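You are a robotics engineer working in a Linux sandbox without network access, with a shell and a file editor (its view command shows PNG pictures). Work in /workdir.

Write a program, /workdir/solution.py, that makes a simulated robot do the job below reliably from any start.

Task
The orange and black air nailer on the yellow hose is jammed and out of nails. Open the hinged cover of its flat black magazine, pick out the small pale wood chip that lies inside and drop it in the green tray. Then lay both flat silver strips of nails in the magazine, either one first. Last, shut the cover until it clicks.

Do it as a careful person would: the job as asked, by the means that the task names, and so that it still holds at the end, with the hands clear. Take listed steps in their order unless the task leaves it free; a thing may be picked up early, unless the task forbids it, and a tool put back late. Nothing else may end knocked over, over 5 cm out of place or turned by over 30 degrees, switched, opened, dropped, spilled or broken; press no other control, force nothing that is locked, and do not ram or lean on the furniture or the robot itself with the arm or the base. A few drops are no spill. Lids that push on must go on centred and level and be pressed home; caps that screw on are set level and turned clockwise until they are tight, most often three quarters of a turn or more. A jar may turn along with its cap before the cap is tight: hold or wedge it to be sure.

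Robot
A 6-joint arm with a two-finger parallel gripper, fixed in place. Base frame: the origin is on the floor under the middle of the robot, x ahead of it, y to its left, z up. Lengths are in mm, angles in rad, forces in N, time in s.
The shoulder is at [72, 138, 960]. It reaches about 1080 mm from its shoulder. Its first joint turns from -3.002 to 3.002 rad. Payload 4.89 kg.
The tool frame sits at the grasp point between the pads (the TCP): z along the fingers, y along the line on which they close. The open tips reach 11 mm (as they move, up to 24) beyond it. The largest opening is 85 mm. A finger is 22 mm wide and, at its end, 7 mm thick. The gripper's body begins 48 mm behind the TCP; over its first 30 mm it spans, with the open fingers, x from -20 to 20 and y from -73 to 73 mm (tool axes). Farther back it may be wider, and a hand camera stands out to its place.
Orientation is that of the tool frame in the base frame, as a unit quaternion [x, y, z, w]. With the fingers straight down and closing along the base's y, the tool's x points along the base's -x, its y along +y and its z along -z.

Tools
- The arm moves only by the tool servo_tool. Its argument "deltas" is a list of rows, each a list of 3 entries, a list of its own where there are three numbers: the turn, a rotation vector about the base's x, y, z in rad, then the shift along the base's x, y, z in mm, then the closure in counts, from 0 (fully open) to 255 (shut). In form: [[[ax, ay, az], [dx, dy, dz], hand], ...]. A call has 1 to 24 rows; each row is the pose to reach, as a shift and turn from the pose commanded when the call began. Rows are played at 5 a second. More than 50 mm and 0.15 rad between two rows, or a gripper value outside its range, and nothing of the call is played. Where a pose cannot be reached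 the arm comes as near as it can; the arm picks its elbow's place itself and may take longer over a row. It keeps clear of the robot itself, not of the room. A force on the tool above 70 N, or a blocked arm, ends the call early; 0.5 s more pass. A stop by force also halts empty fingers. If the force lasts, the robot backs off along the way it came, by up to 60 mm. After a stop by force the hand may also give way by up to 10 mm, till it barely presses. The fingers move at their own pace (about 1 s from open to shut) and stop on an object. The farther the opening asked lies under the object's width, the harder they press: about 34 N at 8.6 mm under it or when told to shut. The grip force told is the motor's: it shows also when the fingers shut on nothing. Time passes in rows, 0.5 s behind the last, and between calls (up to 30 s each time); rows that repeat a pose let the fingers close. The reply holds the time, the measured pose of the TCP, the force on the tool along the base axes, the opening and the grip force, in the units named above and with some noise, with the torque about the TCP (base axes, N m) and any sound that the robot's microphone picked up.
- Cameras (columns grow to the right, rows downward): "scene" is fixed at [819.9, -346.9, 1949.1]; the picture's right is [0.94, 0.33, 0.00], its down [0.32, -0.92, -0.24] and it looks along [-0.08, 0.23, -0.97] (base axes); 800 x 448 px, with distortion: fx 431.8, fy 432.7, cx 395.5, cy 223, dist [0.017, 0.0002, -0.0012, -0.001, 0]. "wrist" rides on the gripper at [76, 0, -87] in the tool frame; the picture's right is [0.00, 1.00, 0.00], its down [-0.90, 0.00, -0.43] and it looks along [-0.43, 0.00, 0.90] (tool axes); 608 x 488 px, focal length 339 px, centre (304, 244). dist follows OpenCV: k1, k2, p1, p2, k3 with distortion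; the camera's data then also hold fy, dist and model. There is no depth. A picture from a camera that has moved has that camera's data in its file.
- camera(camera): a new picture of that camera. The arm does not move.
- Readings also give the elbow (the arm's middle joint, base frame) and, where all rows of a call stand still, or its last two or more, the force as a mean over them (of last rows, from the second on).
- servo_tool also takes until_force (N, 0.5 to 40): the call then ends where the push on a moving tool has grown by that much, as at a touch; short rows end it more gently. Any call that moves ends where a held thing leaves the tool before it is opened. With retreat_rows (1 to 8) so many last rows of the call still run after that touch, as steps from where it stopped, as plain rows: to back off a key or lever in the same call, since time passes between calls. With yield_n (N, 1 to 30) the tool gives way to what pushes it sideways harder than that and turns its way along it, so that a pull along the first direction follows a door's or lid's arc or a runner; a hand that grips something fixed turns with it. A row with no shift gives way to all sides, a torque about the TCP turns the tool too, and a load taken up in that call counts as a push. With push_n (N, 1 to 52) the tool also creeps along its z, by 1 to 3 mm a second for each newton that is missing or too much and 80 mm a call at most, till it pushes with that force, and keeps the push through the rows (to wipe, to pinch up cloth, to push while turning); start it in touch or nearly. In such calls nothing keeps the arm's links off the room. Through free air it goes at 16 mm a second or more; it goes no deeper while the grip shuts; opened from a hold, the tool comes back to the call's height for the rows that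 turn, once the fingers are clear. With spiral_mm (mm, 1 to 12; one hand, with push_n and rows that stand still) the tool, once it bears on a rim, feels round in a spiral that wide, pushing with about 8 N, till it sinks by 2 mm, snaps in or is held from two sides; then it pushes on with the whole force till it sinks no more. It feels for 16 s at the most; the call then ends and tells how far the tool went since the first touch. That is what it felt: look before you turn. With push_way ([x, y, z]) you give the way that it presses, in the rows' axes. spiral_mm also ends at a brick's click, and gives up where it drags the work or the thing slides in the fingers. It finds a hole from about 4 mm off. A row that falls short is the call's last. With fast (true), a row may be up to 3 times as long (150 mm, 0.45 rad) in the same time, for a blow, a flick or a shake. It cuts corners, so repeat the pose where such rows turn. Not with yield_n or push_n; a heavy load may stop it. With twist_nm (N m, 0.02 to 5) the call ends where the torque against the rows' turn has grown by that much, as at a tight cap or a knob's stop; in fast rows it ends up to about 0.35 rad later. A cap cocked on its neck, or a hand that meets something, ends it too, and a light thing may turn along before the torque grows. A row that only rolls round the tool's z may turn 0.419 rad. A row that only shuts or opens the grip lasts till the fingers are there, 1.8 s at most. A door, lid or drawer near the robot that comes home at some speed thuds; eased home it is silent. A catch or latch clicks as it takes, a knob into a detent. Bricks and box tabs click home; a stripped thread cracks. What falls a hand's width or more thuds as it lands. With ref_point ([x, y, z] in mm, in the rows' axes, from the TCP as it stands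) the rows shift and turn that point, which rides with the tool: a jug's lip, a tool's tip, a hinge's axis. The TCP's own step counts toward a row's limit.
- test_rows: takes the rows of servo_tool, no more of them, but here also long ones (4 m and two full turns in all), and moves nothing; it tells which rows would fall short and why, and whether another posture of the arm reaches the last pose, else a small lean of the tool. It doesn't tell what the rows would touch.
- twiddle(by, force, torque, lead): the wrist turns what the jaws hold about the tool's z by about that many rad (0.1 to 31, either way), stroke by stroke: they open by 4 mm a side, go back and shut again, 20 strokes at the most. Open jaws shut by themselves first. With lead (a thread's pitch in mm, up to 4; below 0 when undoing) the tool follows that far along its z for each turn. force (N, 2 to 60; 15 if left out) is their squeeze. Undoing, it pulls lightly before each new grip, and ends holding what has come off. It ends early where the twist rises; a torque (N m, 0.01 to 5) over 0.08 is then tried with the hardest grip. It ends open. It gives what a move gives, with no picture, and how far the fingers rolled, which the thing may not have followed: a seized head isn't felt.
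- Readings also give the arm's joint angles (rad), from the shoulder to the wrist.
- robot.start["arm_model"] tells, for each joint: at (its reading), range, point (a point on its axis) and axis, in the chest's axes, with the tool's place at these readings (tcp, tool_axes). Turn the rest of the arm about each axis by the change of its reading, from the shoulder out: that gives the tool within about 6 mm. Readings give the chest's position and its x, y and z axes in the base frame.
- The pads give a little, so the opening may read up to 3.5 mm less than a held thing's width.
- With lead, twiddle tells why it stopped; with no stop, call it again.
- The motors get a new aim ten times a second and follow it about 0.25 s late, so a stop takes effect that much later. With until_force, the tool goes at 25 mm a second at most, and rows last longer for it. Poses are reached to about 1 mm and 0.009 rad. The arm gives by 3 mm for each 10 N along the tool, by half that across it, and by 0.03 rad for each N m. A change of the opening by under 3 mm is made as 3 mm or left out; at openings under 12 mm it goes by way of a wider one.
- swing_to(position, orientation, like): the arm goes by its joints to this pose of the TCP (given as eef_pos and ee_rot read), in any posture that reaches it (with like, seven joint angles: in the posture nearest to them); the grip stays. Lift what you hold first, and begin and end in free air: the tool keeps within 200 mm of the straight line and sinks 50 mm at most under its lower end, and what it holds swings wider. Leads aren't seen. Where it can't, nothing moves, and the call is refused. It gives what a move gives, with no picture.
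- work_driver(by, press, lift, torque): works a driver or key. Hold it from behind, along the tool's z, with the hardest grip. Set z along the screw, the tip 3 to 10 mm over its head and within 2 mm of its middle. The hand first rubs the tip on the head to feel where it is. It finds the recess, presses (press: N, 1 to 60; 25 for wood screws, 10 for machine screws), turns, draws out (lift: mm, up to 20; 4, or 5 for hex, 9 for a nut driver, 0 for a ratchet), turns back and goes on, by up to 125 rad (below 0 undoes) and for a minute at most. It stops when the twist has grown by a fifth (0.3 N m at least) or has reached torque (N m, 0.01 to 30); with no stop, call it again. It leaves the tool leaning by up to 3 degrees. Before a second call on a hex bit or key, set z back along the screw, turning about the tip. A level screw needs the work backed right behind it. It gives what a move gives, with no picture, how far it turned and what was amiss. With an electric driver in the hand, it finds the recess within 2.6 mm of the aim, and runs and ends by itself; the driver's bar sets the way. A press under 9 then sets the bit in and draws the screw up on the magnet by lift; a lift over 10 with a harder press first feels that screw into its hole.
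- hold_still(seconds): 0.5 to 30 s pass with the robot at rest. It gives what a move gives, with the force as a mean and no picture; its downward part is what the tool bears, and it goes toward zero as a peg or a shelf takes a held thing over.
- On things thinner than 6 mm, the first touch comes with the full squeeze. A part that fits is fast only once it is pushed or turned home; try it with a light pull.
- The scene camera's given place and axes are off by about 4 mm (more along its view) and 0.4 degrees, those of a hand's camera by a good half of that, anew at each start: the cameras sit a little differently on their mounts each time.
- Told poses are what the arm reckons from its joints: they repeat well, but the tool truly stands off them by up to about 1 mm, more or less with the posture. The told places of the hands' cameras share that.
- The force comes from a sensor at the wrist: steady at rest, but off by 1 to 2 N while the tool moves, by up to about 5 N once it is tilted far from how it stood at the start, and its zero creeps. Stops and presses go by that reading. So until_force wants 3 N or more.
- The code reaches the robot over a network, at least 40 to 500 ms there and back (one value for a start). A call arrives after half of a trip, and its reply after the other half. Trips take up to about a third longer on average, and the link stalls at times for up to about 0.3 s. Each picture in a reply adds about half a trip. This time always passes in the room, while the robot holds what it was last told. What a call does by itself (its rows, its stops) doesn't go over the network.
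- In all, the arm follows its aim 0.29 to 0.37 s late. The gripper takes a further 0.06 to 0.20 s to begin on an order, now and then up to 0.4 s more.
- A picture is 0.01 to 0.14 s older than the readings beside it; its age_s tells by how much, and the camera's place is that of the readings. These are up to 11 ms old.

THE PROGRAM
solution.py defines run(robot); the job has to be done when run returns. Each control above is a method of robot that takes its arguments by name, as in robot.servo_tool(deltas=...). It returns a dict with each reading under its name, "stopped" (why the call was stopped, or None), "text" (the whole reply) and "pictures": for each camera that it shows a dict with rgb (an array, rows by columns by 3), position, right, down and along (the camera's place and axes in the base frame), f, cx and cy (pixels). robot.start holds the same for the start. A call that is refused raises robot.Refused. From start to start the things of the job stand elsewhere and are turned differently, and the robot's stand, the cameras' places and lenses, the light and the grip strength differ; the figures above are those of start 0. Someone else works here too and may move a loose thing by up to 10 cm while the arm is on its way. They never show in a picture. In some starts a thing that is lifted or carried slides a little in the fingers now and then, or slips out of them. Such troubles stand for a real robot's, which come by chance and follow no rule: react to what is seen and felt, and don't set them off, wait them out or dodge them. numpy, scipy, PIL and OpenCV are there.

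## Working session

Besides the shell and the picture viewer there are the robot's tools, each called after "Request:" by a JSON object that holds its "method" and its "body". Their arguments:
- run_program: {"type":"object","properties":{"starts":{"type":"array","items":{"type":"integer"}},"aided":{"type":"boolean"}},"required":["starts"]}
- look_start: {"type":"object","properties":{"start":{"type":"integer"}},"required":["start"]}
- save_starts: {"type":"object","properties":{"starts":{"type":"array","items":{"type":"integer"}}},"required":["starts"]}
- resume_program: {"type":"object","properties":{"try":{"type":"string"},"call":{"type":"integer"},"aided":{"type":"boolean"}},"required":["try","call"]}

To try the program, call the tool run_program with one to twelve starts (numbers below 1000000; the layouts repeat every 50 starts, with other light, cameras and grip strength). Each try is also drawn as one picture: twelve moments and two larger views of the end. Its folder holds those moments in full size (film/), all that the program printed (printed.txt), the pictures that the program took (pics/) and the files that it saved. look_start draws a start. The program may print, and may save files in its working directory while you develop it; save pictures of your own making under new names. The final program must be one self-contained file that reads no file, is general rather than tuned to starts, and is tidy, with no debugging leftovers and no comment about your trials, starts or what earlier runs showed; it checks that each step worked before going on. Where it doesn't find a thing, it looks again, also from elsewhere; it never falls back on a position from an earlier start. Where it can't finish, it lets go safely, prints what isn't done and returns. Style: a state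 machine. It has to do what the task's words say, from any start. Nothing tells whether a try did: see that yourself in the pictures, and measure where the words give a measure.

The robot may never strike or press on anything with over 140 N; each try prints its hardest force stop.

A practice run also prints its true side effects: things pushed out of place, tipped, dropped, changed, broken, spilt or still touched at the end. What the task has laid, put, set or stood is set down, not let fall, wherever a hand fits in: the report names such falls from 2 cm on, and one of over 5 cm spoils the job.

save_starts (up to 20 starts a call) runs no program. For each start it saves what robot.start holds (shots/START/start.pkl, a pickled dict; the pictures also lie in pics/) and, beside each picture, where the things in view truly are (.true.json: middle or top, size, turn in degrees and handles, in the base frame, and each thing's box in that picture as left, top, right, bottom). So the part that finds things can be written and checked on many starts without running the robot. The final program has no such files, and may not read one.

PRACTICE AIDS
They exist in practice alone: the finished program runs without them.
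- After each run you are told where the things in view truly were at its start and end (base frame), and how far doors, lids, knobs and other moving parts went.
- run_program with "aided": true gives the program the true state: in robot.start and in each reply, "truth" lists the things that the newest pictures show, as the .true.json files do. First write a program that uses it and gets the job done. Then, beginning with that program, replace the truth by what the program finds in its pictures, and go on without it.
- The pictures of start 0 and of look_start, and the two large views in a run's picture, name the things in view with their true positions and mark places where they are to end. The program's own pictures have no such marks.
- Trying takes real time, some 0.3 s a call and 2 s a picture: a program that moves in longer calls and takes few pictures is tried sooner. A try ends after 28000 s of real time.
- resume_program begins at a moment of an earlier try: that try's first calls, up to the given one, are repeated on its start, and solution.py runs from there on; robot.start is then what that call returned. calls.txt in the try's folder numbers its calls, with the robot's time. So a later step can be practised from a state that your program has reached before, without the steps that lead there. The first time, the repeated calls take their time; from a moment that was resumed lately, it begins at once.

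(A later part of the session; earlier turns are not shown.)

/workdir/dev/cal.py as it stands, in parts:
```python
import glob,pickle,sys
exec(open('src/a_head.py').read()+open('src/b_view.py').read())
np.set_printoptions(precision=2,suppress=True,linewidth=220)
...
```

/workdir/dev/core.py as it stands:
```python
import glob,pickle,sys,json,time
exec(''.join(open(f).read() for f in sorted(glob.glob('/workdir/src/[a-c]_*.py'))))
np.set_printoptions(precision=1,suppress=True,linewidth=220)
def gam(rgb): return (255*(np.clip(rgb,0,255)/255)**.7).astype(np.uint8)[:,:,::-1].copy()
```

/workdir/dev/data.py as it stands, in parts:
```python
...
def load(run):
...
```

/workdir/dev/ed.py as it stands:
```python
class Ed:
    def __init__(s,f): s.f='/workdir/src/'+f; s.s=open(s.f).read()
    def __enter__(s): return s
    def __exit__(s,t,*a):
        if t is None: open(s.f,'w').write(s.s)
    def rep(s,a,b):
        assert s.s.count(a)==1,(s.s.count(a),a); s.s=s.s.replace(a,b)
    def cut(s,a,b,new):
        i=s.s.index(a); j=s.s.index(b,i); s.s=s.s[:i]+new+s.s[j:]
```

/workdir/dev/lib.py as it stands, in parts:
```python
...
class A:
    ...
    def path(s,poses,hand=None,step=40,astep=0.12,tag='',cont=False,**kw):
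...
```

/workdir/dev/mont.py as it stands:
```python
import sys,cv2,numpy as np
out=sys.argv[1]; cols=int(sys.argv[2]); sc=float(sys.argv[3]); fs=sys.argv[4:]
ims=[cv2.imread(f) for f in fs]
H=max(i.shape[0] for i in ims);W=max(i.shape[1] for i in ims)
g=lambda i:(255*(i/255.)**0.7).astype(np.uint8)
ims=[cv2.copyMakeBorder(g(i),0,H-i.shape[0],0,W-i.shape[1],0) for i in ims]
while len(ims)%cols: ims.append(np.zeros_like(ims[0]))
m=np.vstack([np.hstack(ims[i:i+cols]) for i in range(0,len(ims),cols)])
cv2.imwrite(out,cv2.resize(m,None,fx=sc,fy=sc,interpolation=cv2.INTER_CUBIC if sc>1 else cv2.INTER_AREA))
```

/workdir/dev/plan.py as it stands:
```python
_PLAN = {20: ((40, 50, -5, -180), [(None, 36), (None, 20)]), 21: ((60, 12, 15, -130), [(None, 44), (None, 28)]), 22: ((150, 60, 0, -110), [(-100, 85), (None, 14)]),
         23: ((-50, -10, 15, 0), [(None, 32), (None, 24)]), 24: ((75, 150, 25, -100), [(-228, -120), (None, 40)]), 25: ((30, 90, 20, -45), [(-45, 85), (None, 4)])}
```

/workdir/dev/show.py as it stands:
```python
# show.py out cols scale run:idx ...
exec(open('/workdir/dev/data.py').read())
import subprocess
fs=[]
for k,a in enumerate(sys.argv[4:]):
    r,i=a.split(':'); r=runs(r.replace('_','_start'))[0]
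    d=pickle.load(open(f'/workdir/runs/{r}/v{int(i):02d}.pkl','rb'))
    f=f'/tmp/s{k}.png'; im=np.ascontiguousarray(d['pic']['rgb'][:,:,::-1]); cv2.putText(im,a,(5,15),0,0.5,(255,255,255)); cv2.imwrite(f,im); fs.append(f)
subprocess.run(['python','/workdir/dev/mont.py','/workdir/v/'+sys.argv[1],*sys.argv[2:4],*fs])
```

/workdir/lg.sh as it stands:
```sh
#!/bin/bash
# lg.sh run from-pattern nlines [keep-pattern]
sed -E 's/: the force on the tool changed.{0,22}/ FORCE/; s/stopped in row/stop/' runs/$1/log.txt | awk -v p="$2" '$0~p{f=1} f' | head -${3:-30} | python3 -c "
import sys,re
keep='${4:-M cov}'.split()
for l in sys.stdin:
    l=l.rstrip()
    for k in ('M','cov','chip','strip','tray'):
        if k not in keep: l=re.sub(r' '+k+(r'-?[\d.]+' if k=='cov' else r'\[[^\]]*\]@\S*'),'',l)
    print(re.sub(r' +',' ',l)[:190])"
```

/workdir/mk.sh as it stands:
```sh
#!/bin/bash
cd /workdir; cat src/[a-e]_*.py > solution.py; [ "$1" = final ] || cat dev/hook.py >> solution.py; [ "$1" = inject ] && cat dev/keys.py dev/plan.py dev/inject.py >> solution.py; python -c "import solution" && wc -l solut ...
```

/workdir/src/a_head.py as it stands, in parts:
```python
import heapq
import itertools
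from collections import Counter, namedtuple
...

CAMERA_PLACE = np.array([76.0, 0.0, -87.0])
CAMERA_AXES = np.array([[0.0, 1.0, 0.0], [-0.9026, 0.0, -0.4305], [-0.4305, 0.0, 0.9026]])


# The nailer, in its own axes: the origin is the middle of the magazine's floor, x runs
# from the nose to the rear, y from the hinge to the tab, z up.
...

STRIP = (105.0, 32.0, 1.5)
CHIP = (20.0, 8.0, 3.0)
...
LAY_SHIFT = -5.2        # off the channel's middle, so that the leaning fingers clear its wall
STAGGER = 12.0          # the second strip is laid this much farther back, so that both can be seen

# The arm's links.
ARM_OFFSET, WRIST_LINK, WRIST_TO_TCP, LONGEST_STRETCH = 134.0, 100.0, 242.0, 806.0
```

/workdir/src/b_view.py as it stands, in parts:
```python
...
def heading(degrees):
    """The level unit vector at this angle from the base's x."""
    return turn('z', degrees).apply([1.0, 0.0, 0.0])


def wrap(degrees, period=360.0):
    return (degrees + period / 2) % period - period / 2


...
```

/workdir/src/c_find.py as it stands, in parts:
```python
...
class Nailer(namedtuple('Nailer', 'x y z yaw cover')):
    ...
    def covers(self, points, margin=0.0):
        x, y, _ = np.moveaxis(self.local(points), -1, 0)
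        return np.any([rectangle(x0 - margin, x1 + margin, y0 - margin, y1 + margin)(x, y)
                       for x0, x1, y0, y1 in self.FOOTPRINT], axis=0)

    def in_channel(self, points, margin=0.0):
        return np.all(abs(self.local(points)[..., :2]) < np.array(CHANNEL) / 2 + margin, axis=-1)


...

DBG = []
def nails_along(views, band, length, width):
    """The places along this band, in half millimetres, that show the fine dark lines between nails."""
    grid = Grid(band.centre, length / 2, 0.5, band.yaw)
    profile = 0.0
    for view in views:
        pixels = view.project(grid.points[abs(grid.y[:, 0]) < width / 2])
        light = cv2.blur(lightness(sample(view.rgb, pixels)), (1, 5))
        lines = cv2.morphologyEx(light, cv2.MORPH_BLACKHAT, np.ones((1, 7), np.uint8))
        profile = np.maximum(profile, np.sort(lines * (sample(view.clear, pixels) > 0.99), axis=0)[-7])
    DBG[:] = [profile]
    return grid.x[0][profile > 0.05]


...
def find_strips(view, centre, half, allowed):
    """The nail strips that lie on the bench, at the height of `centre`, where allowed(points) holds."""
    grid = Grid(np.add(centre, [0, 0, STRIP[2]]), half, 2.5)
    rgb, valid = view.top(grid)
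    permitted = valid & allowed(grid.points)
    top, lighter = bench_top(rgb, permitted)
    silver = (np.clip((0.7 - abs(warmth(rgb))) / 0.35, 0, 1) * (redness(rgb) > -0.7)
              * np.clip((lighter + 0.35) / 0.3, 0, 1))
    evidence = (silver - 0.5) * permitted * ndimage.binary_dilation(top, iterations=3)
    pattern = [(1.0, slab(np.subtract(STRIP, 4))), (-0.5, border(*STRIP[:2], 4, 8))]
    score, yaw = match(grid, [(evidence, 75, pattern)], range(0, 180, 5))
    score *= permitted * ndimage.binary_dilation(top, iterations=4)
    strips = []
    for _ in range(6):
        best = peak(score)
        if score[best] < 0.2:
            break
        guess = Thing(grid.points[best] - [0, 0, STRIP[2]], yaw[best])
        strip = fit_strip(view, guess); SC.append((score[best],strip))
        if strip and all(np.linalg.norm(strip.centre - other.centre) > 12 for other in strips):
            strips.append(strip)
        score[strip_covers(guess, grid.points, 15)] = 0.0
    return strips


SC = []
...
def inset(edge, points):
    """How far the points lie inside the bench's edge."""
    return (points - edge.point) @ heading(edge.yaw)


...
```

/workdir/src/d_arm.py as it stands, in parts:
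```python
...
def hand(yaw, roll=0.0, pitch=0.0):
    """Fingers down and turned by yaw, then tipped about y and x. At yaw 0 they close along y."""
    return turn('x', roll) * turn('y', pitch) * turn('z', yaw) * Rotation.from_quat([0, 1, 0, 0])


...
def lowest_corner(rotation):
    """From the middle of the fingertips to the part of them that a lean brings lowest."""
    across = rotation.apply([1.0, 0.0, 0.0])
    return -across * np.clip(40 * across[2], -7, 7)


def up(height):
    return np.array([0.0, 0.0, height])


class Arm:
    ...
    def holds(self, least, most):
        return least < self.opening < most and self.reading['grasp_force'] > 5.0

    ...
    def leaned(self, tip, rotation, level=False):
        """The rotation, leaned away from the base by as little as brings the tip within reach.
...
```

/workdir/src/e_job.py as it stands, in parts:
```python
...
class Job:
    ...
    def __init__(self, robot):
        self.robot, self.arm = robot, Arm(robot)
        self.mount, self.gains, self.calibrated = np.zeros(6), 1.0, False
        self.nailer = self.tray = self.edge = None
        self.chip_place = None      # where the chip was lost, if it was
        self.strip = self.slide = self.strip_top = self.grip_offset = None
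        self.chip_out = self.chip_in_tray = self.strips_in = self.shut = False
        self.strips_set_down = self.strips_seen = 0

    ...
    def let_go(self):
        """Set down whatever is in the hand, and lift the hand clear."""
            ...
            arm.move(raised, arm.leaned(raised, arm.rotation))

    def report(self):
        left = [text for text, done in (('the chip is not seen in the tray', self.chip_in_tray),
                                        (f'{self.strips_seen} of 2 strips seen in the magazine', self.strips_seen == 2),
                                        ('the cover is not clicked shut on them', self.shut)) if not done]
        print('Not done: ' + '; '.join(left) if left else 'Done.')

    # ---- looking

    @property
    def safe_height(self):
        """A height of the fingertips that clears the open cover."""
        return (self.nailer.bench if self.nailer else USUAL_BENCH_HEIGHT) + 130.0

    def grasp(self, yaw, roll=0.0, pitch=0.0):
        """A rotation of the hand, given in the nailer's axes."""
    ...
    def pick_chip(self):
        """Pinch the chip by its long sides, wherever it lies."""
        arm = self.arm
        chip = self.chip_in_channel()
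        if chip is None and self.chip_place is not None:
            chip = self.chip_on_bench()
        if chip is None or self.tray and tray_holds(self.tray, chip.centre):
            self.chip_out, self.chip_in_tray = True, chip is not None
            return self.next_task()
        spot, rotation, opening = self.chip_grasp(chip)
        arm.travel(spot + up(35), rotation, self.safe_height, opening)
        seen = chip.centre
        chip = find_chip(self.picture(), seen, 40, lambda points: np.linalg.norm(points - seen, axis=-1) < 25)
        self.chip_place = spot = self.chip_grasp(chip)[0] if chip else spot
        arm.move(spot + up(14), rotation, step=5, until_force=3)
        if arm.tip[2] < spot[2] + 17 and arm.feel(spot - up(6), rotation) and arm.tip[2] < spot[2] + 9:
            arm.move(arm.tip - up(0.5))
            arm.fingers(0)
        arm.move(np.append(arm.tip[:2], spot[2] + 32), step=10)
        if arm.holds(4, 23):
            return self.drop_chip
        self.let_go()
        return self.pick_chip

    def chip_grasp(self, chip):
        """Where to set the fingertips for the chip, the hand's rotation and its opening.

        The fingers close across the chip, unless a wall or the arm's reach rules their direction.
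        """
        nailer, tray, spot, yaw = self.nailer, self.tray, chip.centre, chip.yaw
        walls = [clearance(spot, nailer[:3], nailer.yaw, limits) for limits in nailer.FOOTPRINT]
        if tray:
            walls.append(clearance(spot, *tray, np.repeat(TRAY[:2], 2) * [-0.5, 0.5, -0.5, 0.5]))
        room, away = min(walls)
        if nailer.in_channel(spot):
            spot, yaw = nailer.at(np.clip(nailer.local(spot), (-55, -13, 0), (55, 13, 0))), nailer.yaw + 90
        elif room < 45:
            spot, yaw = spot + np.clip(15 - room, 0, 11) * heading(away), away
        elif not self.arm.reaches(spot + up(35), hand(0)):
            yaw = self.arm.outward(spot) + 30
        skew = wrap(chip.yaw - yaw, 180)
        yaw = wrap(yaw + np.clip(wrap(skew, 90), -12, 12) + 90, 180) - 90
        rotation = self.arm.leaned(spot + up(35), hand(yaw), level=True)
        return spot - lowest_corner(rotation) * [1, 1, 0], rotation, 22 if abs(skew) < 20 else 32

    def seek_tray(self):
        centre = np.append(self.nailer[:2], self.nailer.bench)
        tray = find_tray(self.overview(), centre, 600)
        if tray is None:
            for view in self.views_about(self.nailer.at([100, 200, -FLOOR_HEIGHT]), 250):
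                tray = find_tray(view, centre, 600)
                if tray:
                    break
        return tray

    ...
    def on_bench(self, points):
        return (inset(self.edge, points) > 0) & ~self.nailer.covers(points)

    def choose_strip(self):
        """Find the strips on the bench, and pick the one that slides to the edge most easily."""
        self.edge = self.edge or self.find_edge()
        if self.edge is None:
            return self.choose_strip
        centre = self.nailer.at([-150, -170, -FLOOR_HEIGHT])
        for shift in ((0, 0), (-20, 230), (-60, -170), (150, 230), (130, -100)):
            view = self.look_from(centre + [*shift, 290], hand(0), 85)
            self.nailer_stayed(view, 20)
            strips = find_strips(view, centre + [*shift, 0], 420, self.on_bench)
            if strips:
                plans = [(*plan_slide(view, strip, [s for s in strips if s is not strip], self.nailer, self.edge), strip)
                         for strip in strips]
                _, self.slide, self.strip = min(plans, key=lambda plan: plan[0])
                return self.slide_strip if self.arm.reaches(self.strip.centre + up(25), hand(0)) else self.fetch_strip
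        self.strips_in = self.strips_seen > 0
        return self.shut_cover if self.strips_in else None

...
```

```bash
cd /workdir && cat > /tmp/e1.py <<'EOF'
import sys; sys.path.insert(0,'dev')
from ed import Ed
with Ed('c_find.py') as e:
    e.rep("\nDBG = []\ndef nails_along", "\n\ndef nails_along")
    e.rep("    DBG[:] = [profile]\n", "")
    e.rep("; SC.append((score[best],strip))", "")
    e.rep("SC = []\n", "")
with Ed('a_head.py') as e:
    e.rep("import heapq\n", '''"""Clear and reload the air nailer.

The job is a state machine (class Job): find the nailer, open its magazine, take the chip to
the tray, lay both strips in, shut the cover. A strip is too thin to be pinched off the bench,
so it is slid until one end stands out over the front edge, and gripped there.
Lengths are in mm and angles in degrees, in the base frame unless said otherwise.
"""
import heapq
''')
    e.rep("0.9026]])\n\n\n", "0.9026]])\n\n")
    e.rep("CAMERA_PLACE =", "# The wrist camera, in tool axes.\nCAMERA_PLACE =")
    e.rep("STRIP = (105", "# Length, width and height.\nSTRIP = (105")
    e.rep("STAGGER = 12.0 ", "RETRY_TURNS = (0, 35, -35, 70, -70, 90)     # of the hand, when a chip on the bench was missed\nSTAGGER = 12.0 ")
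    e.rep("134.0, 100.0, 242.0, 806.0\n", "134.0, 100.0, 242.0, 806.0\nFARTHEST = 1080.0\n")
with Ed('e_job.py') as e:
    e.rep("self.strips_set_down = self.strips_seen = 0", "self.chip_misses = self.strips_set_down = self.strips_seen = 0")
    e.rep("""        if arm.holds(4, 23):
            return self.drop_chip
        self.let_go()
""", """        if arm.holds(4, 23):
            self.chip_misses = 0
            return self.drop_chip
        self.chip_misses += 1
        self.let_go()
""")
    e.rep("""        The fingers close across the chip, unless a wall or the arm's reach rules their direction.
""", """        The fingers close across the chip, unless a wall or the arm's reach rules their direction,
        or something was in their way the last time.
""")
    e.cut("        skew = wrap(chip.yaw - yaw, 180)\n", "    def seek_tray", """        if not nailer.in_channel(spot):
            yaw += RETRY_TURNS[self.chip_misses % len(RETRY_TURNS)]
        yaw = wrap(yaw + np.clip(wrap(chip.yaw - yaw, 90), -12, 12) + 90, 180) - 90
        span = abs(heading(chip.yaw - yaw)[1::-1]) @ CHIP[:2]
        rotation = self.arm.leaned(spot + up(35), hand(yaw), level=True)
        return spot - lowest_corner(rotation) * [1, 1, 0], rotation, span + 14

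""")
    e.rep("""        return (inset(self.edge, points) > 0) & ~self.nailer.covers(points)
""", """        near = np.linalg.norm(points - self.arm.base, axis=-1) < FARTHEST
        return near & (inset(self.edge, points) > 0) & ~self.nailer.covers(points)
""")
    e.rep("self.strips_in = self.strips_seen > 0\n", "self.strips_in = self.strips_seen + self.strips_set_down > 0\n")
    e.cut("        left = [text for text, done", "    # ---- looking", """        checks = ((self.chip_in_tray, 'the chip is not seen in the tray'),
                  (self.strips_seen == 2, f'only {self.strips_seen} of 2 strips are seen in the magazine'),
                  (self.shut, 'the cover has not been clicked shut'))
        left = [complaint for done, complaint in checks if not done]
        print('Not done: ' + '; '.join(left) if left else 'Done.')

""")
EOF
python /tmp/e1.py && sed -i 's/23: ((-50, -10, 15, 0)/23: ((-50, 0, 15, -90)/' dev/plan.py && ./mk.sh inject && python - <<'EOF'
import pickle,glob
d=pickle.load(open(sorted(glob.glob('/workdir/shots/*/start.pkl'))[0],'rb'))
print(d['arm_model']['point'][0], d['chest position'])
EOF
```

```text
1351 solution.py
[60.0, 0.0, 0.0] [-0.1, -0.0, 959.9]
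```

```bash
cd /workdir && cat dev/data.py && ls shots | wc -l && python - <<'EOF'
import pickle,glob,json,numpy as np
for s in sorted(glob.glob('/workdir/shots/*'), key=lambda p:int(''.join(c for c in p.split('/')[-1] if c.isdigit()))):
    d=pickle.load(open(s+'/start.pkl','rb'))
    base=np.add(d['chest position'],d['arm_model']['point'][0])
    fs=glob.glob(s+'/**/*scene*.true.json',recursive=True)
    T=json.load(open(fs[0]))
    T=T if isinstance(T,list) else T.get('things',T)
    print(s.split('/')[-1],base.round(),[round(float(np.linalg.norm(np.array(t['centre'])-base))) for t in T if t['name'] in('brad strip','sorting tray')], [t['name'] for t in T if t['name'] not in ('brad strip','sorting tray') and 'nailer' not in t['name']])
EOF
```

```text
exec(open('/workdir/dev/core.py').read())
def load(run):
    out=[]
    for f in sorted(glob.glob(f'/workdir/runs/{run}/v*.pkl'),key=lambda f:int(f.split('/v')[-1][:-4])):
        d=pickle.load(open(f,'rb')); d['id']=run[4:].replace('start','')+':'+f.split('/v')[-1][:-4]; T={}
        for t in d['truth'] or []: T.setdefault(t['name'],[]).append(t)
        d['T']=T
        d['N']=np.array([*T['nailer magazine'][0]['top'],T['nailer magazine'][0]['yaw']-90,T['nailer magazine cover'][0]['now']]) if 'nailer magazine' in T and 'nailer magazine cover' in T else None
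        out.append(d)
    return out
def view(d,mount=None,gains=None):
    if d['cam']=='scene': return View(d['pic'])
    return View(d['pic'],d['mount'] if mount is None else mount,d['gains'] if gains is None else gains,d['opening'])
def runs(*pats): return sorted(r.split('/')[-1] for p in pats for r in glob.glob('/workdir/runs/'+p))
30
0 [ 60.   0. 960.] [1018, 841, 721] ['nailing block', 'spare charger']
1 [ 60.   0. 960.] [1015, 670, 794] ['nailing block', 'spare charger', 'bench charger battery gauge button']
2 [ 60.   0. 960.] [1020, 656, 789] ['nailing block']
3 [ 60.  -0. 960.] [799, 711, 588] ['nailing block', 'spare charger']
4 [ 60.   0. 960.] [1019, 822, 685] []
5 [ 60.   0. 960.] [909, 634, 726] ['nailing block']
6 [ 60.   0. 960.] [798, 502, 727] ['nailing block', 'wax tin']
7 [ 60.  -0. 960.] [787, 727, 619] ['nailing block', 'blow gun']
8 [ 60.  -0. 960.] [1022, 645, 733] ['nailing block']
9 [ 60.   0. 960.] [1015, 586, 692] ['nailing block', 'spare charger']
10 [ 60.  -0. 960.] [930, 592, 757] ['nailing block']
11 [ 60.  -0. 960.] [854, 731, 576] ['nailing block']
12 [ 60.  -0. 960.] [942, 599, 737] ['nailing block', 'spare charger']
13 [ 60.   0. 960.] [872, 597, 761] ['nailing block', 'spare charger']
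14 [ 60.   0. 960.] [928, 577, 850] []
15 [ 60.   0. 960.] [927, 638, 742] []
16 [ 60.  -0. 960.] [900, 696, 757] ['nailing block', 'spare charger']
17 [ 60.  -0. 960.] [940, 794, 638] []
18 [ 60.   0. 960.] [971, 818, 642] []
19 [ 60.   0. 960.] [863, 789, 636] ['spare charger', 'nailing block']
20 [ 60.   0. 960.] [1003, 678, 822] ['nailing block']
21 [ 60.   0. 960.] [829, 588, 680] ['spare charger', 'nailing block', 'battery pack', 'battery charger']
22 [ 60.   0. 960.] [997, 702, 803] ['nailing block']
23 [ 60.   0. 960.] [948, 760, 842] ['spare charger', 'nailing block', 'battery pack', 'battery charger']
24 [ 60.   0. 960.] [895, 608, 745] ['nailing block', 'spare charger', 'spare charger cord']
25 [ 60.   0. 960.] [898, 644, 795] ['nailing block', 'spare charger']
26 [ 60.   0. 960.] [925, 616, 747] ['nailing block', 'spare charger']
27 [ 60.   0. 960.] [934, 682, 762] ['nailing block']
28 [ 60.   0. 960.] [982, 763, 605] ['nailing block', 'spare charger']
29 [ 60.   0. 960.] [897, 713, 693] ['nailing block']
```

Request:
{"method": "run_program", "body": {"starts": [120,121,122,123,124,125], "aided": true}}

```text
start 120: the program ran to its end; ended at 397 s after 189 calls; force stops 0; side effects: brad strip was let fall 3 cm into its place; picture: runs/019_start120/film.png
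truly, at the start (base frame, mm): nailer magazine cover middle [881.0, -194.0, 918.0], turned to -0.0 degrees (shut 0.0, open 95.0); sorting tray middle [1061.0, 2.0, 897.0], turned 80.0 degrees; brad strip middle [674.0, -276.0, 881.0], turned 137.0 degrees; nailer magazine top [870.0, -198.0, 900.0], turned 90.0 degrees; brad strip middle [729.0, -470.0, 881.0], turned -52.0 degrees; nailing block middle [730.0, 0.0, 899.0], turned -10.0 degrees; brad nailer trigger middle [820.0, -258.0, 910.0], slid to -0.0 (shut 0.0, open 6.0); brad nailer middle [853.0, -254.0, 909.0], turned 90.0 degrees
truly, at the end (base frame, mm): nailer magazine cover middle [882.0, -238.0, 954.0], turned to 95.0 degrees (shut 0.0, open 95.0); wood chip middle [1069.0, 9.0, 885.0], turned 171.0 degrees; sorting tray middle [1061.0, 2.0, 897.0], turned 80.0 degrees; brad strip middle [864.0, -132.0, 881.0], turned -89.0 degrees; nailer magazine top [872.0, -202.0, 900.0], turned 88.0 degrees; brad strip middle [862.0, -201.0, 901.0], turned -88.0 degrees; brad nailer trigger middle [820.0, -261.0, 910.0], slid to -0.0 (shut 0.0, open 6.0); brad nailer middle [853.0, -257.0, 909.0], turned 88.0 degrees; nailing block middle [730.0, 0.0, 899.0], turned -10.0 degrees; walnut panel middle [1130.0, -200.0, 889.0], turned 0.0 degrees; blow gun trigger middle [940.0, -475.0, 892.0], slid to -0.0 (shut 0.0, open 8.0); spare charger middle [780.0, 220.0, 905.0], turned -94.0 degrees; blow gun middle [961.0, -435.0, 892.0], turned 75.0 degrees
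truly, parts that move: nailer magazine cover turns from 0 (shut) to 95 (open) degrees: -0 at the start, -0 to 95 on the way, 95 at the end; brad nailer trigger slides from 0 (shut) to 6 (open) mm: -0 at the start, -0 to -0 on the way, -0 at the end; blow gun trigger slides from 0 (shut) to 8 (open) mm: -0 at the start, -0 to -0 on the way, -0 at the end
Not done: only 1 of 2 strips are seen in the magazine; the cover has not been clicked shut

start 121: the program ran to its end; ended at 375 s after 184 calls; force stops 0; side effects: brad strip was dropped, not set down; brad strip was let fall 6 cm into its place; brad strip was let fall 3 cm into its place; picture: runs/019_start121/film.png
truly, at the start (base frame, mm): nailer magazine cover middle [781.0, -144.0, 918.0], turned to -0.0 degrees (shut 0.0, open 95.0); sorting tray middle [881.0, 91.0, 897.0], turned -172.0 degrees; brad strip middle [572.0, -278.0, 881.0], turned 53.0 degrees; nailer magazine top [770.0, -148.0, 900.0], turned 90.0 degrees; brad strip middle [600.0, -405.0, 881.0], turned -90.0 degrees; nailing block middle [630.0, 50.0, 899.0], turned -10.0 degrees; brad nailer trigger middle [720.0, -208.0, 910.0], slid to -0.0 (shut 0.0, open 6.0); brad nailer middle [753.0, -204.0, 909.0], turned 90.0 degrees
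truly, at the end (base frame, mm): nailer magazine cover middle [781.0, -183.0, 954.0], turned to 95.0 degrees (shut 0.0, open 95.0); wood chip middle [874.0, 75.0, 885.0], turned -146.0 degrees; sorting tray middle [881.0, 91.0, 897.0], turned -172.0 degrees; brad strip middle [762.0, -87.0, 881.0], turned -86.0 degrees; nailer magazine top [770.0, -147.0, 900.0], turned 90.0 degrees; brad strip middle [763.0, -135.0, 901.0], turned -90.0 degrees; brad nailer trigger middle [720.0, -208.0, 910.0], slid to -0.0 (shut 0.0, open 6.0); brad nailer middle [753.0, -203.0, 909.0], turned 90.0 degrees; nailing block middle [630.0, 50.0, 899.0], turned -10.0 degrees; walnut panel middle [1030.0, -150.0, 889.0], turned 0.0 degrees; blow gun trigger middle [841.0, -425.0, 892.0], slid to -0.0 (shut 0.0, open 8.0); blow gun middle [861.0, -385.0, 892.0], turned 75.0 degrees; spare charger middle [680.0, 270.0, 905.0], turned -94.0 degrees
truly, parts that move: nailer magazine cover turns from 0 (shut) to 95 (open) degrees: -0 at the start, -0 to 95 on the way, 95 at the end; brad nailer trigger slides from 0 (shut) to 6 (open) mm: -0 at the start, -0 to -0 on the way, -0 at the end; blow gun trigger slides from 0 (shut) to 8 (open) mm: -0 at the start, -0 to -0 on the way, -0 at the end; bench charger battery gauge button slides from 0 (shut) to 3 (open) mm: -0 at the start, -0 to -0 on the way, -0 at the end
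Not done: only 1 of 2 strips are seen in the magazine; the cover has not been clicked shut

start 122: the program ran to its end; ended at 401 s after 199 calls; force stops 0; side effects: brad strip was let fall 4 cm into its place; picture: runs/019_start122/film.png
truly, at the start (base frame, mm): nailer magazine cover middle [881.0, -144.0, 918.0], turned to -0.0 degrees (shut 0.0, open 95.0); sorting tray middle [1053.0, 69.0, 897.0], turned -105.0 degrees; brad strip middle [672.0, -334.0, 881.0], turned -45.0 degrees; nailer magazine top [870.0, -148.0, 900.0], turned 90.0 degrees; brad strip middle [748.0, -406.0, 881.0], turned -87.0 degrees
truly, at the end (base frame, mm): nailer magazine cover middle [880.0, -143.0, 918.0], turned to -0.0 degrees (shut 0.0, open 95.0); wood chip middle [1034.0, 55.0, 885.0], turned -43.0 degrees; sorting tray middle [1053.0, 69.0, 897.0], turned -105.0 degrees; nailer magazine top [869.0, -147.0, 900.0], turned 90.0 degrees; brad nailer trigger middle [820.0, -208.0, 910.0], slid to -0.0 (shut 0.0, open 6.0); brad nailer middle [853.0, -203.0, 909.0], turned 90.0 degrees; nailing block middle [730.0, 50.0, 899.0], turned -10.0 degrees; blow gun middle [961.0, -385.0, 892.0], turned 75.0 degrees; walnut panel middle [1131.0, -150.0, 889.0], turned 0.0 degrees
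truly, parts that move: nailer magazine cover turns from 0 (shut) to 95 (open) degrees: -0 at the start, -0 to 95 on the way, -0 at the end; brad nailer trigger slides from 0 (shut) to 6 (open) mm: -0 at the start, -0 to -0 on the way, -0 at the end; blow gun trigger slides from 0 (shut) to 8 (open) mm: -0 at the start, -0 to -0 on the way, -0 at the end
Done.

start 123: the program ran to its end; ended at 302 s after 172 calls; force stops 0; side effects: sort tray was pushed out of place; brad nailer was pushed out of place; picture: runs/019_start123/film.png
truly, at the start (base frame, mm): nailer magazine cover middle [831.0, -144.0, 918.0], turned to -0.0 degrees (shut 0.0, open 95.0); sorting tray middle [1004.0, 56.0, 897.0], turned -139.0 degrees; brad strip middle [697.0, -406.0, 881.0], turned 62.0 degrees; nailer magazine top [820.0, -148.0, 900.0], turned 90.0 degrees; brad strip middle [789.0, -413.0, 881.0], turned 2.0 degrees
truly, at the end (base frame, mm): nailer magazine cover middle [933.0, -100.0, 954.0], turned to 95.0 degrees (shut 0.0, open 95.0); wood chip middle [1078.0, 88.0, 885.0], turned -148.0 degrees; sorting tray middle [1077.0, 83.0, 897.0], turned -144.0 degrees; brad strip middle [818.0, -105.0, 907.0], turned 104.0 degrees; brad strip middle [789.0, -413.0, 881.0], turned 2.0 degrees; brad nailer trigger middle [894.0, -47.0, 910.0], slid to -0.0 (shut 0.0, open 6.0); brad nailer middle [906.0, -78.0, 909.0], turned 14.0 degrees; nailing block middle [680.0, 50.0, 899.0], turned -10.0 degrees; walnut panel middle [1105.0, -154.0, 889.0], turned 3.0 degrees; blow gun trigger middle [890.0, -425.0, 892.0], slid to -0.0 (shut 0.0, open 8.0); blow gun middle [911.0, -385.0, 892.0], turned 75.0 degrees; spare charger middle [730.0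, 270.0, 905.0], turned -94.0 degrees
truly, parts that move: nailer magazine cover turns from 0 (shut) to 95 (open) degrees: -0 at the start, -0 to 95 on the way, 95 at the end; brad nailer trigger slides from 0 (shut) to 6 (open) mm: -0 at the start, -0 to -0 on the way, -0 at the end; blow gun trigger slides from 0 (shut) to 8 (open) mm: -0 at the start, -0 to -0 on the way, -0 at the end
Not done: only 0 of 2 strips are seen in the magazine; the cover has not been clicked shut

start 124: the program ran to its end; ended at 363 s after 211 calls; force stops 0; side effects: brad strip was let fall 4 cm into its place; picture: runs/019_start124/film.png
truly, at the start (base frame, mm): nailer magazine cover middle [781.0, -194.0, 918.0], turned to -0.0 degrees (shut 0.0, open 95.0); sorting tray middle [953.0, 8.0, 897.0], turned 157.0 degrees; brad strip middle [569.0, -323.0, 881.0], turned 109.0 degrees; nailer magazine top [770.0, -198.0, 900.0], turned 90.0 degrees; brad strip middle [630.0, -473.0, 881.0], turned -89.0 degrees; nailing block middle [630.0, 0.0, 899.0], turned -10.0 degrees; brad nailer trigger middle [720.0, -258.0, 910.0], slid to -0.0 (shut 0.0, open 6.0); brad nailer middle [753.0, -254.0, 909.0], turned 90.0 degrees
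truly, at the end (base frame, mm): nailer magazine cover middle [781.0, -232.0, 954.0], turned to 95.0 degrees (shut 0.0, open 95.0); wood chip middle [927.0, 13.0, 885.0], turned 60.0 degrees; sorting tray middle [953.0, 8.0, 897.0], turned 157.0 degrees; brad strip middle [756.0, -138.0, 881.0], turned -91.0 degrees; nailer magazine top [770.0, -196.0, 900.0], turned 90.0 degrees; brad strip middle [763.0, -206.0, 901.0], turned -90.0 degrees; brad nailer trigger middle [720.0, -257.0, 910.0], slid to -0.0 (shut 0.0, open 6.0); brad nailer middle [753.0, -253.0, 909.0], turned 90.0 degrees; nailing block middle [630.0, 0.0, 899.0], turned -10.0 degrees; walnut panel middle [1030.0, -200.0, 889.0], turned 0.0 degrees; blow gun trigger middle [840.0, -475.0, 892.0], slid to -0.0 (shut 0.0, open 8.0); blow gun middle [861.0, -435.0, 892.0], turned 75.0 degrees; spare charger middle [680.0, 220.0, 905.0], turned -94.0 degrees
truly, parts that move: nailer magazine cover turns from 0 (shut) to 95 (open) degrees: -0 at the start, -0 to 95 on the way, 95 at the end; brad nailer trigger slides from 0 (shut) to 6 (open) mm: -0 at the start, -0 to -0 on the way, -0 at the end; blow gun trigger slides from 0 (shut) to 8 (open) mm: -0 at the start, -0 to -0 on the way, -0 at the end
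Not done: only 1 of 2 strips are seen in the magazine; the cover has not been clicked shut

start 125: the program ran to its end; ended at 219 s after 145 calls; force stops 0; side effects: none; picture: runs/019_start125/film.png
truly, at the start (base frame, mm): nailer magazine cover middle [831.0, -144.0, 918.0], turned to -0.0 degrees (shut 0.0, open 95.0); sorting tray middle [953.0, 74.0, 897.0], turned 120.0 degrees; brad strip middle [612.0, -321.0, 881.0], turned -171.0 degrees; nailer magazine top [820.0, -148.0, 900.0], turned 90.0 degrees; brad strip middle [728.0, -424.0, 881.0], turned 67.0 degrees; spare charger middle [730.0, 270.0, 905.0], turned -94.0 degrees; nailing block middle [680.0, 50.0, 899.0], turned -10.0 degrees; battery pack middle [728.0, 553.0, 960.0], turned -87.0 degrees; battery charger middle [730.0, 520.0, 905.0], turned -87.0 degrees
truly, at the end (base frame, mm): nailer magazine cover middle [831.0, -183.0, 954.0], turned to 94.0 degrees (shut 0.0, open 95.0); wood chip middle [943.0, 64.0, 885.0], turned -147.0 degrees; sorting tray middle [953.0, 74.0, 897.0], turned 120.0 degrees; brad strip middle [612.0, -321.0, 881.0], turned -171.0 degrees; nailer magazine top [820.0, -147.0, 900.0], turned 90.0 degrees; brad strip middle [728.0, -424.0, 881.0], turned 67.0 degrees; brad nailer trigger middle [770.0, -208.0, 910.0], slid to -0.0 (shut 0.0, open 6.0); brad nailer middle [803.0, -204.0, 909.0], turned 90.0 degrees; blow gun middle [911.0, -385.0, 892.0], turned 75.0 degrees; blow gun trigger middle [890.0, -425.0, 892.0], slid to -0.0 (shut 0.0, open 8.0); nailing block middle [680.0, 50.0, 899.0], turned -10.0 degrees
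truly, parts that move: nailer magazine cover turns from 0 (shut) to 95 (open) degrees: -0 at the start, -0 to 94 on the way, 94 at the end; brad nailer trigger slides from 0 (shut) to 6 (open) mm: -0 at the start, -0 to -0 on the way, -0 at the end; blow gun trigger slides from 0 (shut) to 8 (open) mm: -0 at the start, -0 to -0 on the way, -0 at the end
Not done: only 0 of 2 strips are seen in the magazine; the cover has not been clicked shut
```

```bash
cd /workdir && python dev/judge.py "019*"; ./lg.sh 019_start123 "STATE lay_strip" 50 "M strip"
```

```text
120 LKOcdcd?spyv?spyv?s?s?s?s?s?s?s?s?s?s?s?s | cal [ 1.3  0.   0.4 -0. ] | F K7 O8 s6 | touch [] | strips [(-10, 70, -19, 180), (-10, 1, 1, 0)] chip [8, -7, -12] | re seen in the magazine; the cover has not been clicked shut
121 LKOcdcd?spyv?spyv?s?s?s?s?s?s?s?s?s?s?s?s | cal [-0.1 -0.1 -0.9  0.2] | F s9 | touch [] | strips [(-8, 60, -19, 180), (-7, 12, 1, 0)] chip [9, 15, -12] s:slip#103 | re seen in the magazine; the cover has not been clicked shut
122 LKOcdcd?sp?spyv?spyv?sp?spyv?Z | cal [-0.7 -0.4 -0.9  0.3] | F s9 | touch [10.6] | strips [(5, -8, 2, 5), (-9, 12, 1, 0)] chip [18, -15, -12] s:slip#83 s:slip#96 | Done.
123 LKOcdcd?spyL?s?s?s?s?s?s?s?s?s?s?s?s?s | cal [ 0.9 -1.4 -0.5  0.4] | F s9 | touch [7.5] | strips [(-12, -148, 7, 30), (280, -251, -19, 0)] chip [-4, -3, -12] | re seen in the magazine; the cover has not been clicked shut
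124 LKOcdcd?spyv?spyv?spyv?s?s?s?s?s?s?s?s?s?s?s | cal [ 1.  -0.9 -0.4  0.2] | F s8 | touch [9.8] | strips [(-14, 58, -19, 180), (-7, -10, 1, 0)] chip [26, 6, -12] s:slip#82 s:slip#107 s:slip#134 | re seen in the magazine; the cover has not been clicked shut
125 LKOcdcd?s?s?s?s?s?s?s?s?s?s?s?s?s?s | cal [-0.1  0.4 -1.5  0. ] | F  | touch [] | strips [(-208, -174, -19, 0), (-92, -277, -19, 0)] chip [-4, 14, -12] | re seen in the magazine; the cover has not been clicked shut
STATE lay_strip
 #86 t150 [-40.1 54.6 28.6] yaw1 F [-0.3 0.7 -0.4] w 32.4 g 17.4 M[965, -81, 900]@-75 strip[789, -413, 881]@2/0 strip[837, -92, 945]@86/19
 #87 t152 [-39.7 45.2 32.1] yaw1 F [-1. 0.2 -0.4] w 32.4 g 17.3 M[965, -81, 900]@-75 strip[789, -413, 881]@2/0 strip[838, -100, 948]@85/24
 PIC 24 wrist M[965, -81, 900]@-75 strip[789, -413, 881]@2/0 strip[838, -100, 948]@85/24
 track_nailer None
 #89 t153 [-40.5 44.6 30.3] yaw1 F [-0.3 0.2 -0.2] w 32.4 g 17.4 M[965, -81, 900]@-75 strip[789, -413, 881]@2/0 strip[837, -100, 946]@85/24
 PIC 25 wrist M[965, -81, 900]@-75 strip[789, -413, 881]@2/0 strip[837, -100, 946]@85/24
 track_nailer None
 #91 t155 [-39.4 45.4 31.1] yaw1 F [-0.9 0.1 -0.7] w 32.4 g 17.3 M[965, -81, 900]@-75 strip[789, -413, 881]@2/0 strip[838, -100, 947]@85/24
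 PIC 26 wrist M[965, -81, 900]@-75 strip[789, -413, 881]@2/0 strip[838, -100, 947]@85/24
 track_nailer None
 #93 t156 [-40.4 44.8 30.8] yaw1 F [-1. -0.1 -0.4] w 32.4 g 17.7 M[965, -81, 900]@-75 strip[789, -413, 881]@2/0 strip[837, -100, 946]@86/24
 PIC 27 wrist M[965, -81, 900]@-75 strip[789, -413, 881]@2/0 strip[837, -100, 946]@86/24
 track_nailer None
 #95 t158 [-40.4 45.2 30.7] yaw0 F [-0.7 -0.2 -0.3] w 32.4 g 17.0 M[965, -81, 900]@-75 strip[789, -413, 881]@2/0 strip[837, -101, 946]@85/24
 #96 t160 [-40.3 44.3 7.5] yaw-0 F [-0.7 -2. 0.9] w 32.4 g 16.7 stop 8 FORCE81, 900]@-75 strip[789, -413, 881]@2/0 strip[836, -99, 929]@86/27
 #97 t162 [-39.4 45. 9. ] yaw0 F [ 1. -1.9 2.7] w 37.6 g 0.1 M[965, -81, 900]@-76 strip[789, -413, 881]@2/0 strip[818, -105, 907]@104/30
 #98 t163 [-40. 57.2 36. ] yaw0 F [-1. -0.5 -0.4] w 38.0 g 0.0
 #99 t164 [-40. 57.1 110.1] yaw0 F [-0.7 0.5 -0.3] w 38.0 g 0.1
STATE locate_nailer
 PIC 28 scene M[965, -81, 900]@-76 strip[789, -413, 881]@2/0 strip[818, -105, 907]@104/30
 #101 t167 [156. 195.5 209.9] yaw-0 F [ 0.2 -0.5 -0.8] w 85.2 g 0.0
 PIC 29 wrist M[965, -81, 900]@-76 strip[789, -413, 881]@2/0 strip[818, -105, 907]@104/30
 track_nailer None
 #103 t171 [-220.1 0.5 280.4] yaw0 F [0.4 0.3 0.2] w 85.2 g 0.0
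 PIC 30 wrist M[965, -81, 900]@-76 strip[789, -413, 881]@2/0 strip[818, -105, 907]@104/30
 #105 t174 [115. 103.2 209.4] yaw0 F [ 0.7 -0.2 0.3] w 85.2 g 0.1
 PIC 31 wrist M[965, -81, 900]@-76 strip[789, -413, 881]@2/0 strip[818, -105, 907]@104/30
 track_nailer N[966.1 -82.3 899.5 -75.4 95.6]
STATE choose_strip
 #107 t177 [-149.9 -170.4 270.1] yaw-0 F [ 0.5 -0.5 -0.1] w 85.2 g 0.0
 PIC 32 wrist M[965, -81, 900]@-76 strip[789, -413, 881]@2/0 strip[818, -105, 907]@104/30
 track_nailer N[966.8 -80.6 899.5 -75.4 81.3]
 find_strips [[ 827.2 -115.5 879.5]@2.0]
 plan_slide (257, 49, array([ 596.1, -127.5, 879.5]))
STATE slide_strip
 #109 t182 [ -0.9 -143.5 45.2] yaw-88 F [0.2 0.2 0.6] w 76.4 g 0.1
 PIC 33 wrist M[965, -81, 900]@-76 strip[789, -413, 881]@2/0 strip[818, -105, 907]@104/30
 find_strips []
STATE choose_strip
 #111 t183 [ -1. -143.5 110.3] yaw-88 F [-0.1 0. -0.2] w 76.4 g 0.1
 #112 t187 [-150.5 -170.4 269.9] yaw-0 F [ 0.6 -0.3 -0.1] w 85.2 g 0.0
 PIC 34 wrist M[965, -81, 900]@-76 strip[789, -413, 881]@2/0 strip[818, -105, 907]@104/30
 track_nailer N[966.7 -80.5 899.5 -75.5 81.1]
 find_strips [[ 827.5 -115.2 879.5]@1.9]
 plan_slide (299, 49, array([ 596.1, -137.2, 879.5]))
STATE slide_strip
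 #114 t192 [ -0.3 -143.5 45.6] yaw-88 F [0. 0.2 0.5] w 76.4 g 0.1
 PIC 35 wrist M[965, -81, 900]@-76 strip[789, -413, 881]@2/0 strip[818, -105, 907]@104/30
 find_strips []
```

```bash
cd /workdir && ./lg.sh 019_start125 "STATE choose_strip" 30 "strip"; grep -c . runs/019_start125/log.txt; grep -E "STATE|find_" runs/019_start120/log.txt | sed -n '22,60p' | cut -c1-150
```

```text
STATE choose_strip
 #70 t120 [134.2 219.6 109.5] yaw-145 F [ 0.4 1. -0.9] w 70.0 g 0.1
 #71 t123 [-120.8 -160.6 170.4] yaw-90 F [ 0. 0.6 -0.1] w 85.3 g 0.0
 PIC 21 wrist strip[612, -321, 881]@-171/0 strip[728, -424, 881]@67/0
 find_bench_edge [ 582.7 -267.3 878.5]@-0.5
 #73 t127 [-129.9 -169.4 270. ] yaw0 F [ 0.1 0.8 -0.1] w 85.3 g 0.1
 PIC 22 wrist strip[612, -321, 881]@-171/0 strip[728, -424, 881]@67/0
 find_bench_edge [ 581.7 -267.3 878.5]@0.0
 #75 t128 [-150.5 -169.8 269.9] yaw-0 F [0.3 0.6 0.3] w 85.3 g 0.0
 PIC 23 wrist strip[612, -321, 881]@-171/0 strip[728, -424, 881]@67/0
 track_nailer N[ 819.8 -146.5 898.5 0.3 95.2]
 find_strips [[ 727.7 -423. 878.5]@-22.4, [ 613.3 -319.3 878.5]@-81.9]
 plan_slide (29, 31, array([ 596.6, -422.4, 878.5]))
 plan_slide (12, 14, array([ 597. , -319.3, 878.5]))
STATE slide_strip
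 #77 t131 [-207. -171.9 45.3] yaw8 F [0.1 0.5 0.1] w 76.0 g 0.1
 PIC 24 wrist strip[612, -321, 881]@-171/0 strip[728, -424, 881]@67/0
 find_strips []
STATE choose_strip
 #79 t133 [-207.6 -171.6 109.8] yaw8 F [ 0.1 0.3 -0.3] w 76.0 g 0.1
 #80 t135 [-149.8 -169.7 270.2] yaw-0 F [ 0.1 0.4 -0.4] w 85.3 g 0.0
 PIC 25 wrist strip[612, -321, 881]@-171/0 strip[728, -424, 881]@67/0
 track_nailer N[ 819.6 -146.5 898.5 0.3 95.9]
 find_strips [[ 727.4 -423. 878.5]@-22.4, [ 613.7 -319.4 878.5]@-80.8]
 plan_slide (29, 31, array([ 596.6, -422.5, 878.5]))
 plan_slide (12, 14, array([ 597. , -319.3, 878.5]))
STATE slide_strip
 #82 t138 [-206.8 -172.3 44.8] yaw9 F [0.3 0.3 0.2] w 76.0 g 0.0
 PIC 26 wrist strip[612, -321, 881]@-171/0 strip[728, -424, 881]@67/0
 find_strips []
276
STATE slide_strip
      find_strips [[ 674.8 -276.3  880.4]@47.1]
STATE pick_strip
      find_strips [[ 645.7 -276.5  880.4]@1.6]
STATE lay_strip
STATE check_strips
STATE choose_strip
      find_strips [[ 730.2 -469.2  880.4]@37.7, [ 865.4 -131.8  880.4]@1.5]
STATE slide_strip
      find_strips [[ 730.2 -470.3  880.4]@37.9]
STATE pick_strip
      find_strips [[ 645.  -469.7  880.4]@1.5]
STATE lay_strip
STATE check_strips
STATE choose_strip
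      find_strips [[ 864.8 -132.1  880.4]@1.6]
STATE slide_strip
      find_strips []
STATE choose_strip
      find_strips [[ 865.1 -132.2  880.4]@1.6]
STATE slide_strip
      find_strips []
STATE choose_strip
      find_strips [[ 865.  -132.   880.4]@1.6]
STATE slide_strip
      find_strips []
STATE choose_strip
      find_strips [[ 864.9 -132.3  880.4]@1.5]
STATE slide_strip
      find_strips []
STATE choose_strip
      find_strips [[ 865.9 -132.1  880.4]@1.6]
STATE slide_strip
      find_strips []
STATE choose_strip
      find_strips [[ 865.  -132.1  880.4]@1.4]
STATE slide_strip
      find_strips []
STATE choose_strip
```

```bash
cd /workdir && ./lg.sh 019_start123 "STATE choose_strip" 32 "M strip tray"; python dev/show.py a.png 3 0.7 019_125:23 019_125:24 019_123:21 019_123:22 019_123:23 019_123:24
```

```text
STATE choose_strip
 #65 t106 [185.9 202.5 109.2] yaw-145 F [ 1.1 0.2 -0.6] w 70.4 g 0.1
 #66 t110 [-120.4 -159.4 171.2] yaw-90 F [ 0.7 0.7 -0.1] w 85.2 g 0.1
 PIC 19 wrist strip[697, -406, 881]@62/0 strip[789, -413, 881]@2/0 tray[1004, 56, 897]@-139/0
 find_bench_edge [ 582.8 -269. 879.5]@0.5
 #68 t114 [-129.8 -169.9 269.7] yaw-0 F [ 0.5 0.5 -0.6] w 85.2 g 0.1
 PIC 20 wrist strip[697, -406, 881]@62/0 strip[789, -413, 881]@2/0 tray[1004, 56, 897]@-139/0
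 find_bench_edge [ 581.8 -269. 879.5]@0.5
 #70 t115 [-150.4 -169.9 270.1] yaw-0 F [1.1 0.2 0.2] w 85.2 g 0.0
 PIC 21 wrist strip[697, -406, 881]@62/0 strip[789, -413, 881]@2/0 tray[1004, 56, 897]@-139/0
 track_nailer N[ 820.1 -148.1 899.5 0.6 95.9]
 find_strips [[ 698.3 -407.5 879.5]@-27.4, [ 790.5 -413.9 879.5]@-88.1]
 plan_slide (23, 25, array([ 598.5, -408.4, 879.5]))
 plan_slide (63, 65, array([ 599.3, -495.6, 879.5]))
STATE slide_strip
 #72 t119 [-124.7 -257.8 44.7] yaw63 F [0.5 0.3 0.3] w 76.4 g 0.1
 PIC 22 wrist strip[697, -406, 881]@62/0 strip[789, -413, 881]@2/0 tray[1004, 56, 897]@-139/0
 find_strips [[ 697.4 -406.6 879.5]@-27.3]
 #74 t121 [-124.8 -257.8 -11.4] yaw63 F [0. 0.4 0. ] w 76.4 g 0.1
 #75 t123 [-125. -258. -18.] yaw63 F [0.3 0.4 1.1] w 76.4 g 0.8 stop 7 FORCE
 #76 t129 [-208. -258.2 -18.3] yaw90 F [ 3.7 -0.6 7.7] w 75.6 g 3.8 strip[623, -407, 881]@90/0 strip[789, -413, 881]@2/0 tray[1004, 56, 897]@-139/0
 #77 t131 [-227. -258.4 -18.5] yaw90 F [3.7 0.5 7.8] w 75.6 g 4.2 strip[604, -408, 881]@90/0 strip[789, -413, 881]@2/0 tray[1004, 56, 897]@-139/0
 #78 t133 [-228.6 -257.6 -1.2] yaw90 F [ 0.2 0. -0.7] w 77.2 g 0.0 strip[602, -407, 881]@90/0 strip[789, -413, 881]@2/0 tray[1004, 56, 897]@-139/0
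STATE pick_strip
 #79 t134 [-228.7 -257.8 45.5] yaw90 F [ 0.4 0.3 -0.9] w 77.2 g 0.0
 #80 t138 [-224.4 -258.8 45.1] yaw1 F [ 0.4 0.4 -0.2] w 42.4 g 0.2
 PIC 23 wrist strip[602, -407, 881]@90/0 strip[789, -413, 881]@2/0 tray[1004, 56, 897]@-139/0
 find_strips [[ 578.5 -409. 879.5]@0.3]
 #82 t139 [-278.2 -256.9 -5.6] yaw0 F [ 0.2 -0.1 0.2] w 42.4 g 0.0
 #83 t142 [-277.9 -259.1 -25.2] yaw0 F [0.3 0.2 0.3] w 42.4 g 0.0
 #84 t144 [-277.8 -259.1 -26.6] yaw0 F [0.3 0.3 0.5] w 32.0 g 17.1 strip[603, -408, 881]@92/0 strip[789, -413, 881]@2/0 tray[1004, 56, 897]@-139/0
 #85 t145 [-270. -258.9 -11.4] yaw0 F [ 0. 0.1 -0.8] w 32.0 g 16.9 strip[611, -408, 896]@92/0 strip[789, -413, 881]@2/0 tray[1004, 56, 897]@-139/0
```

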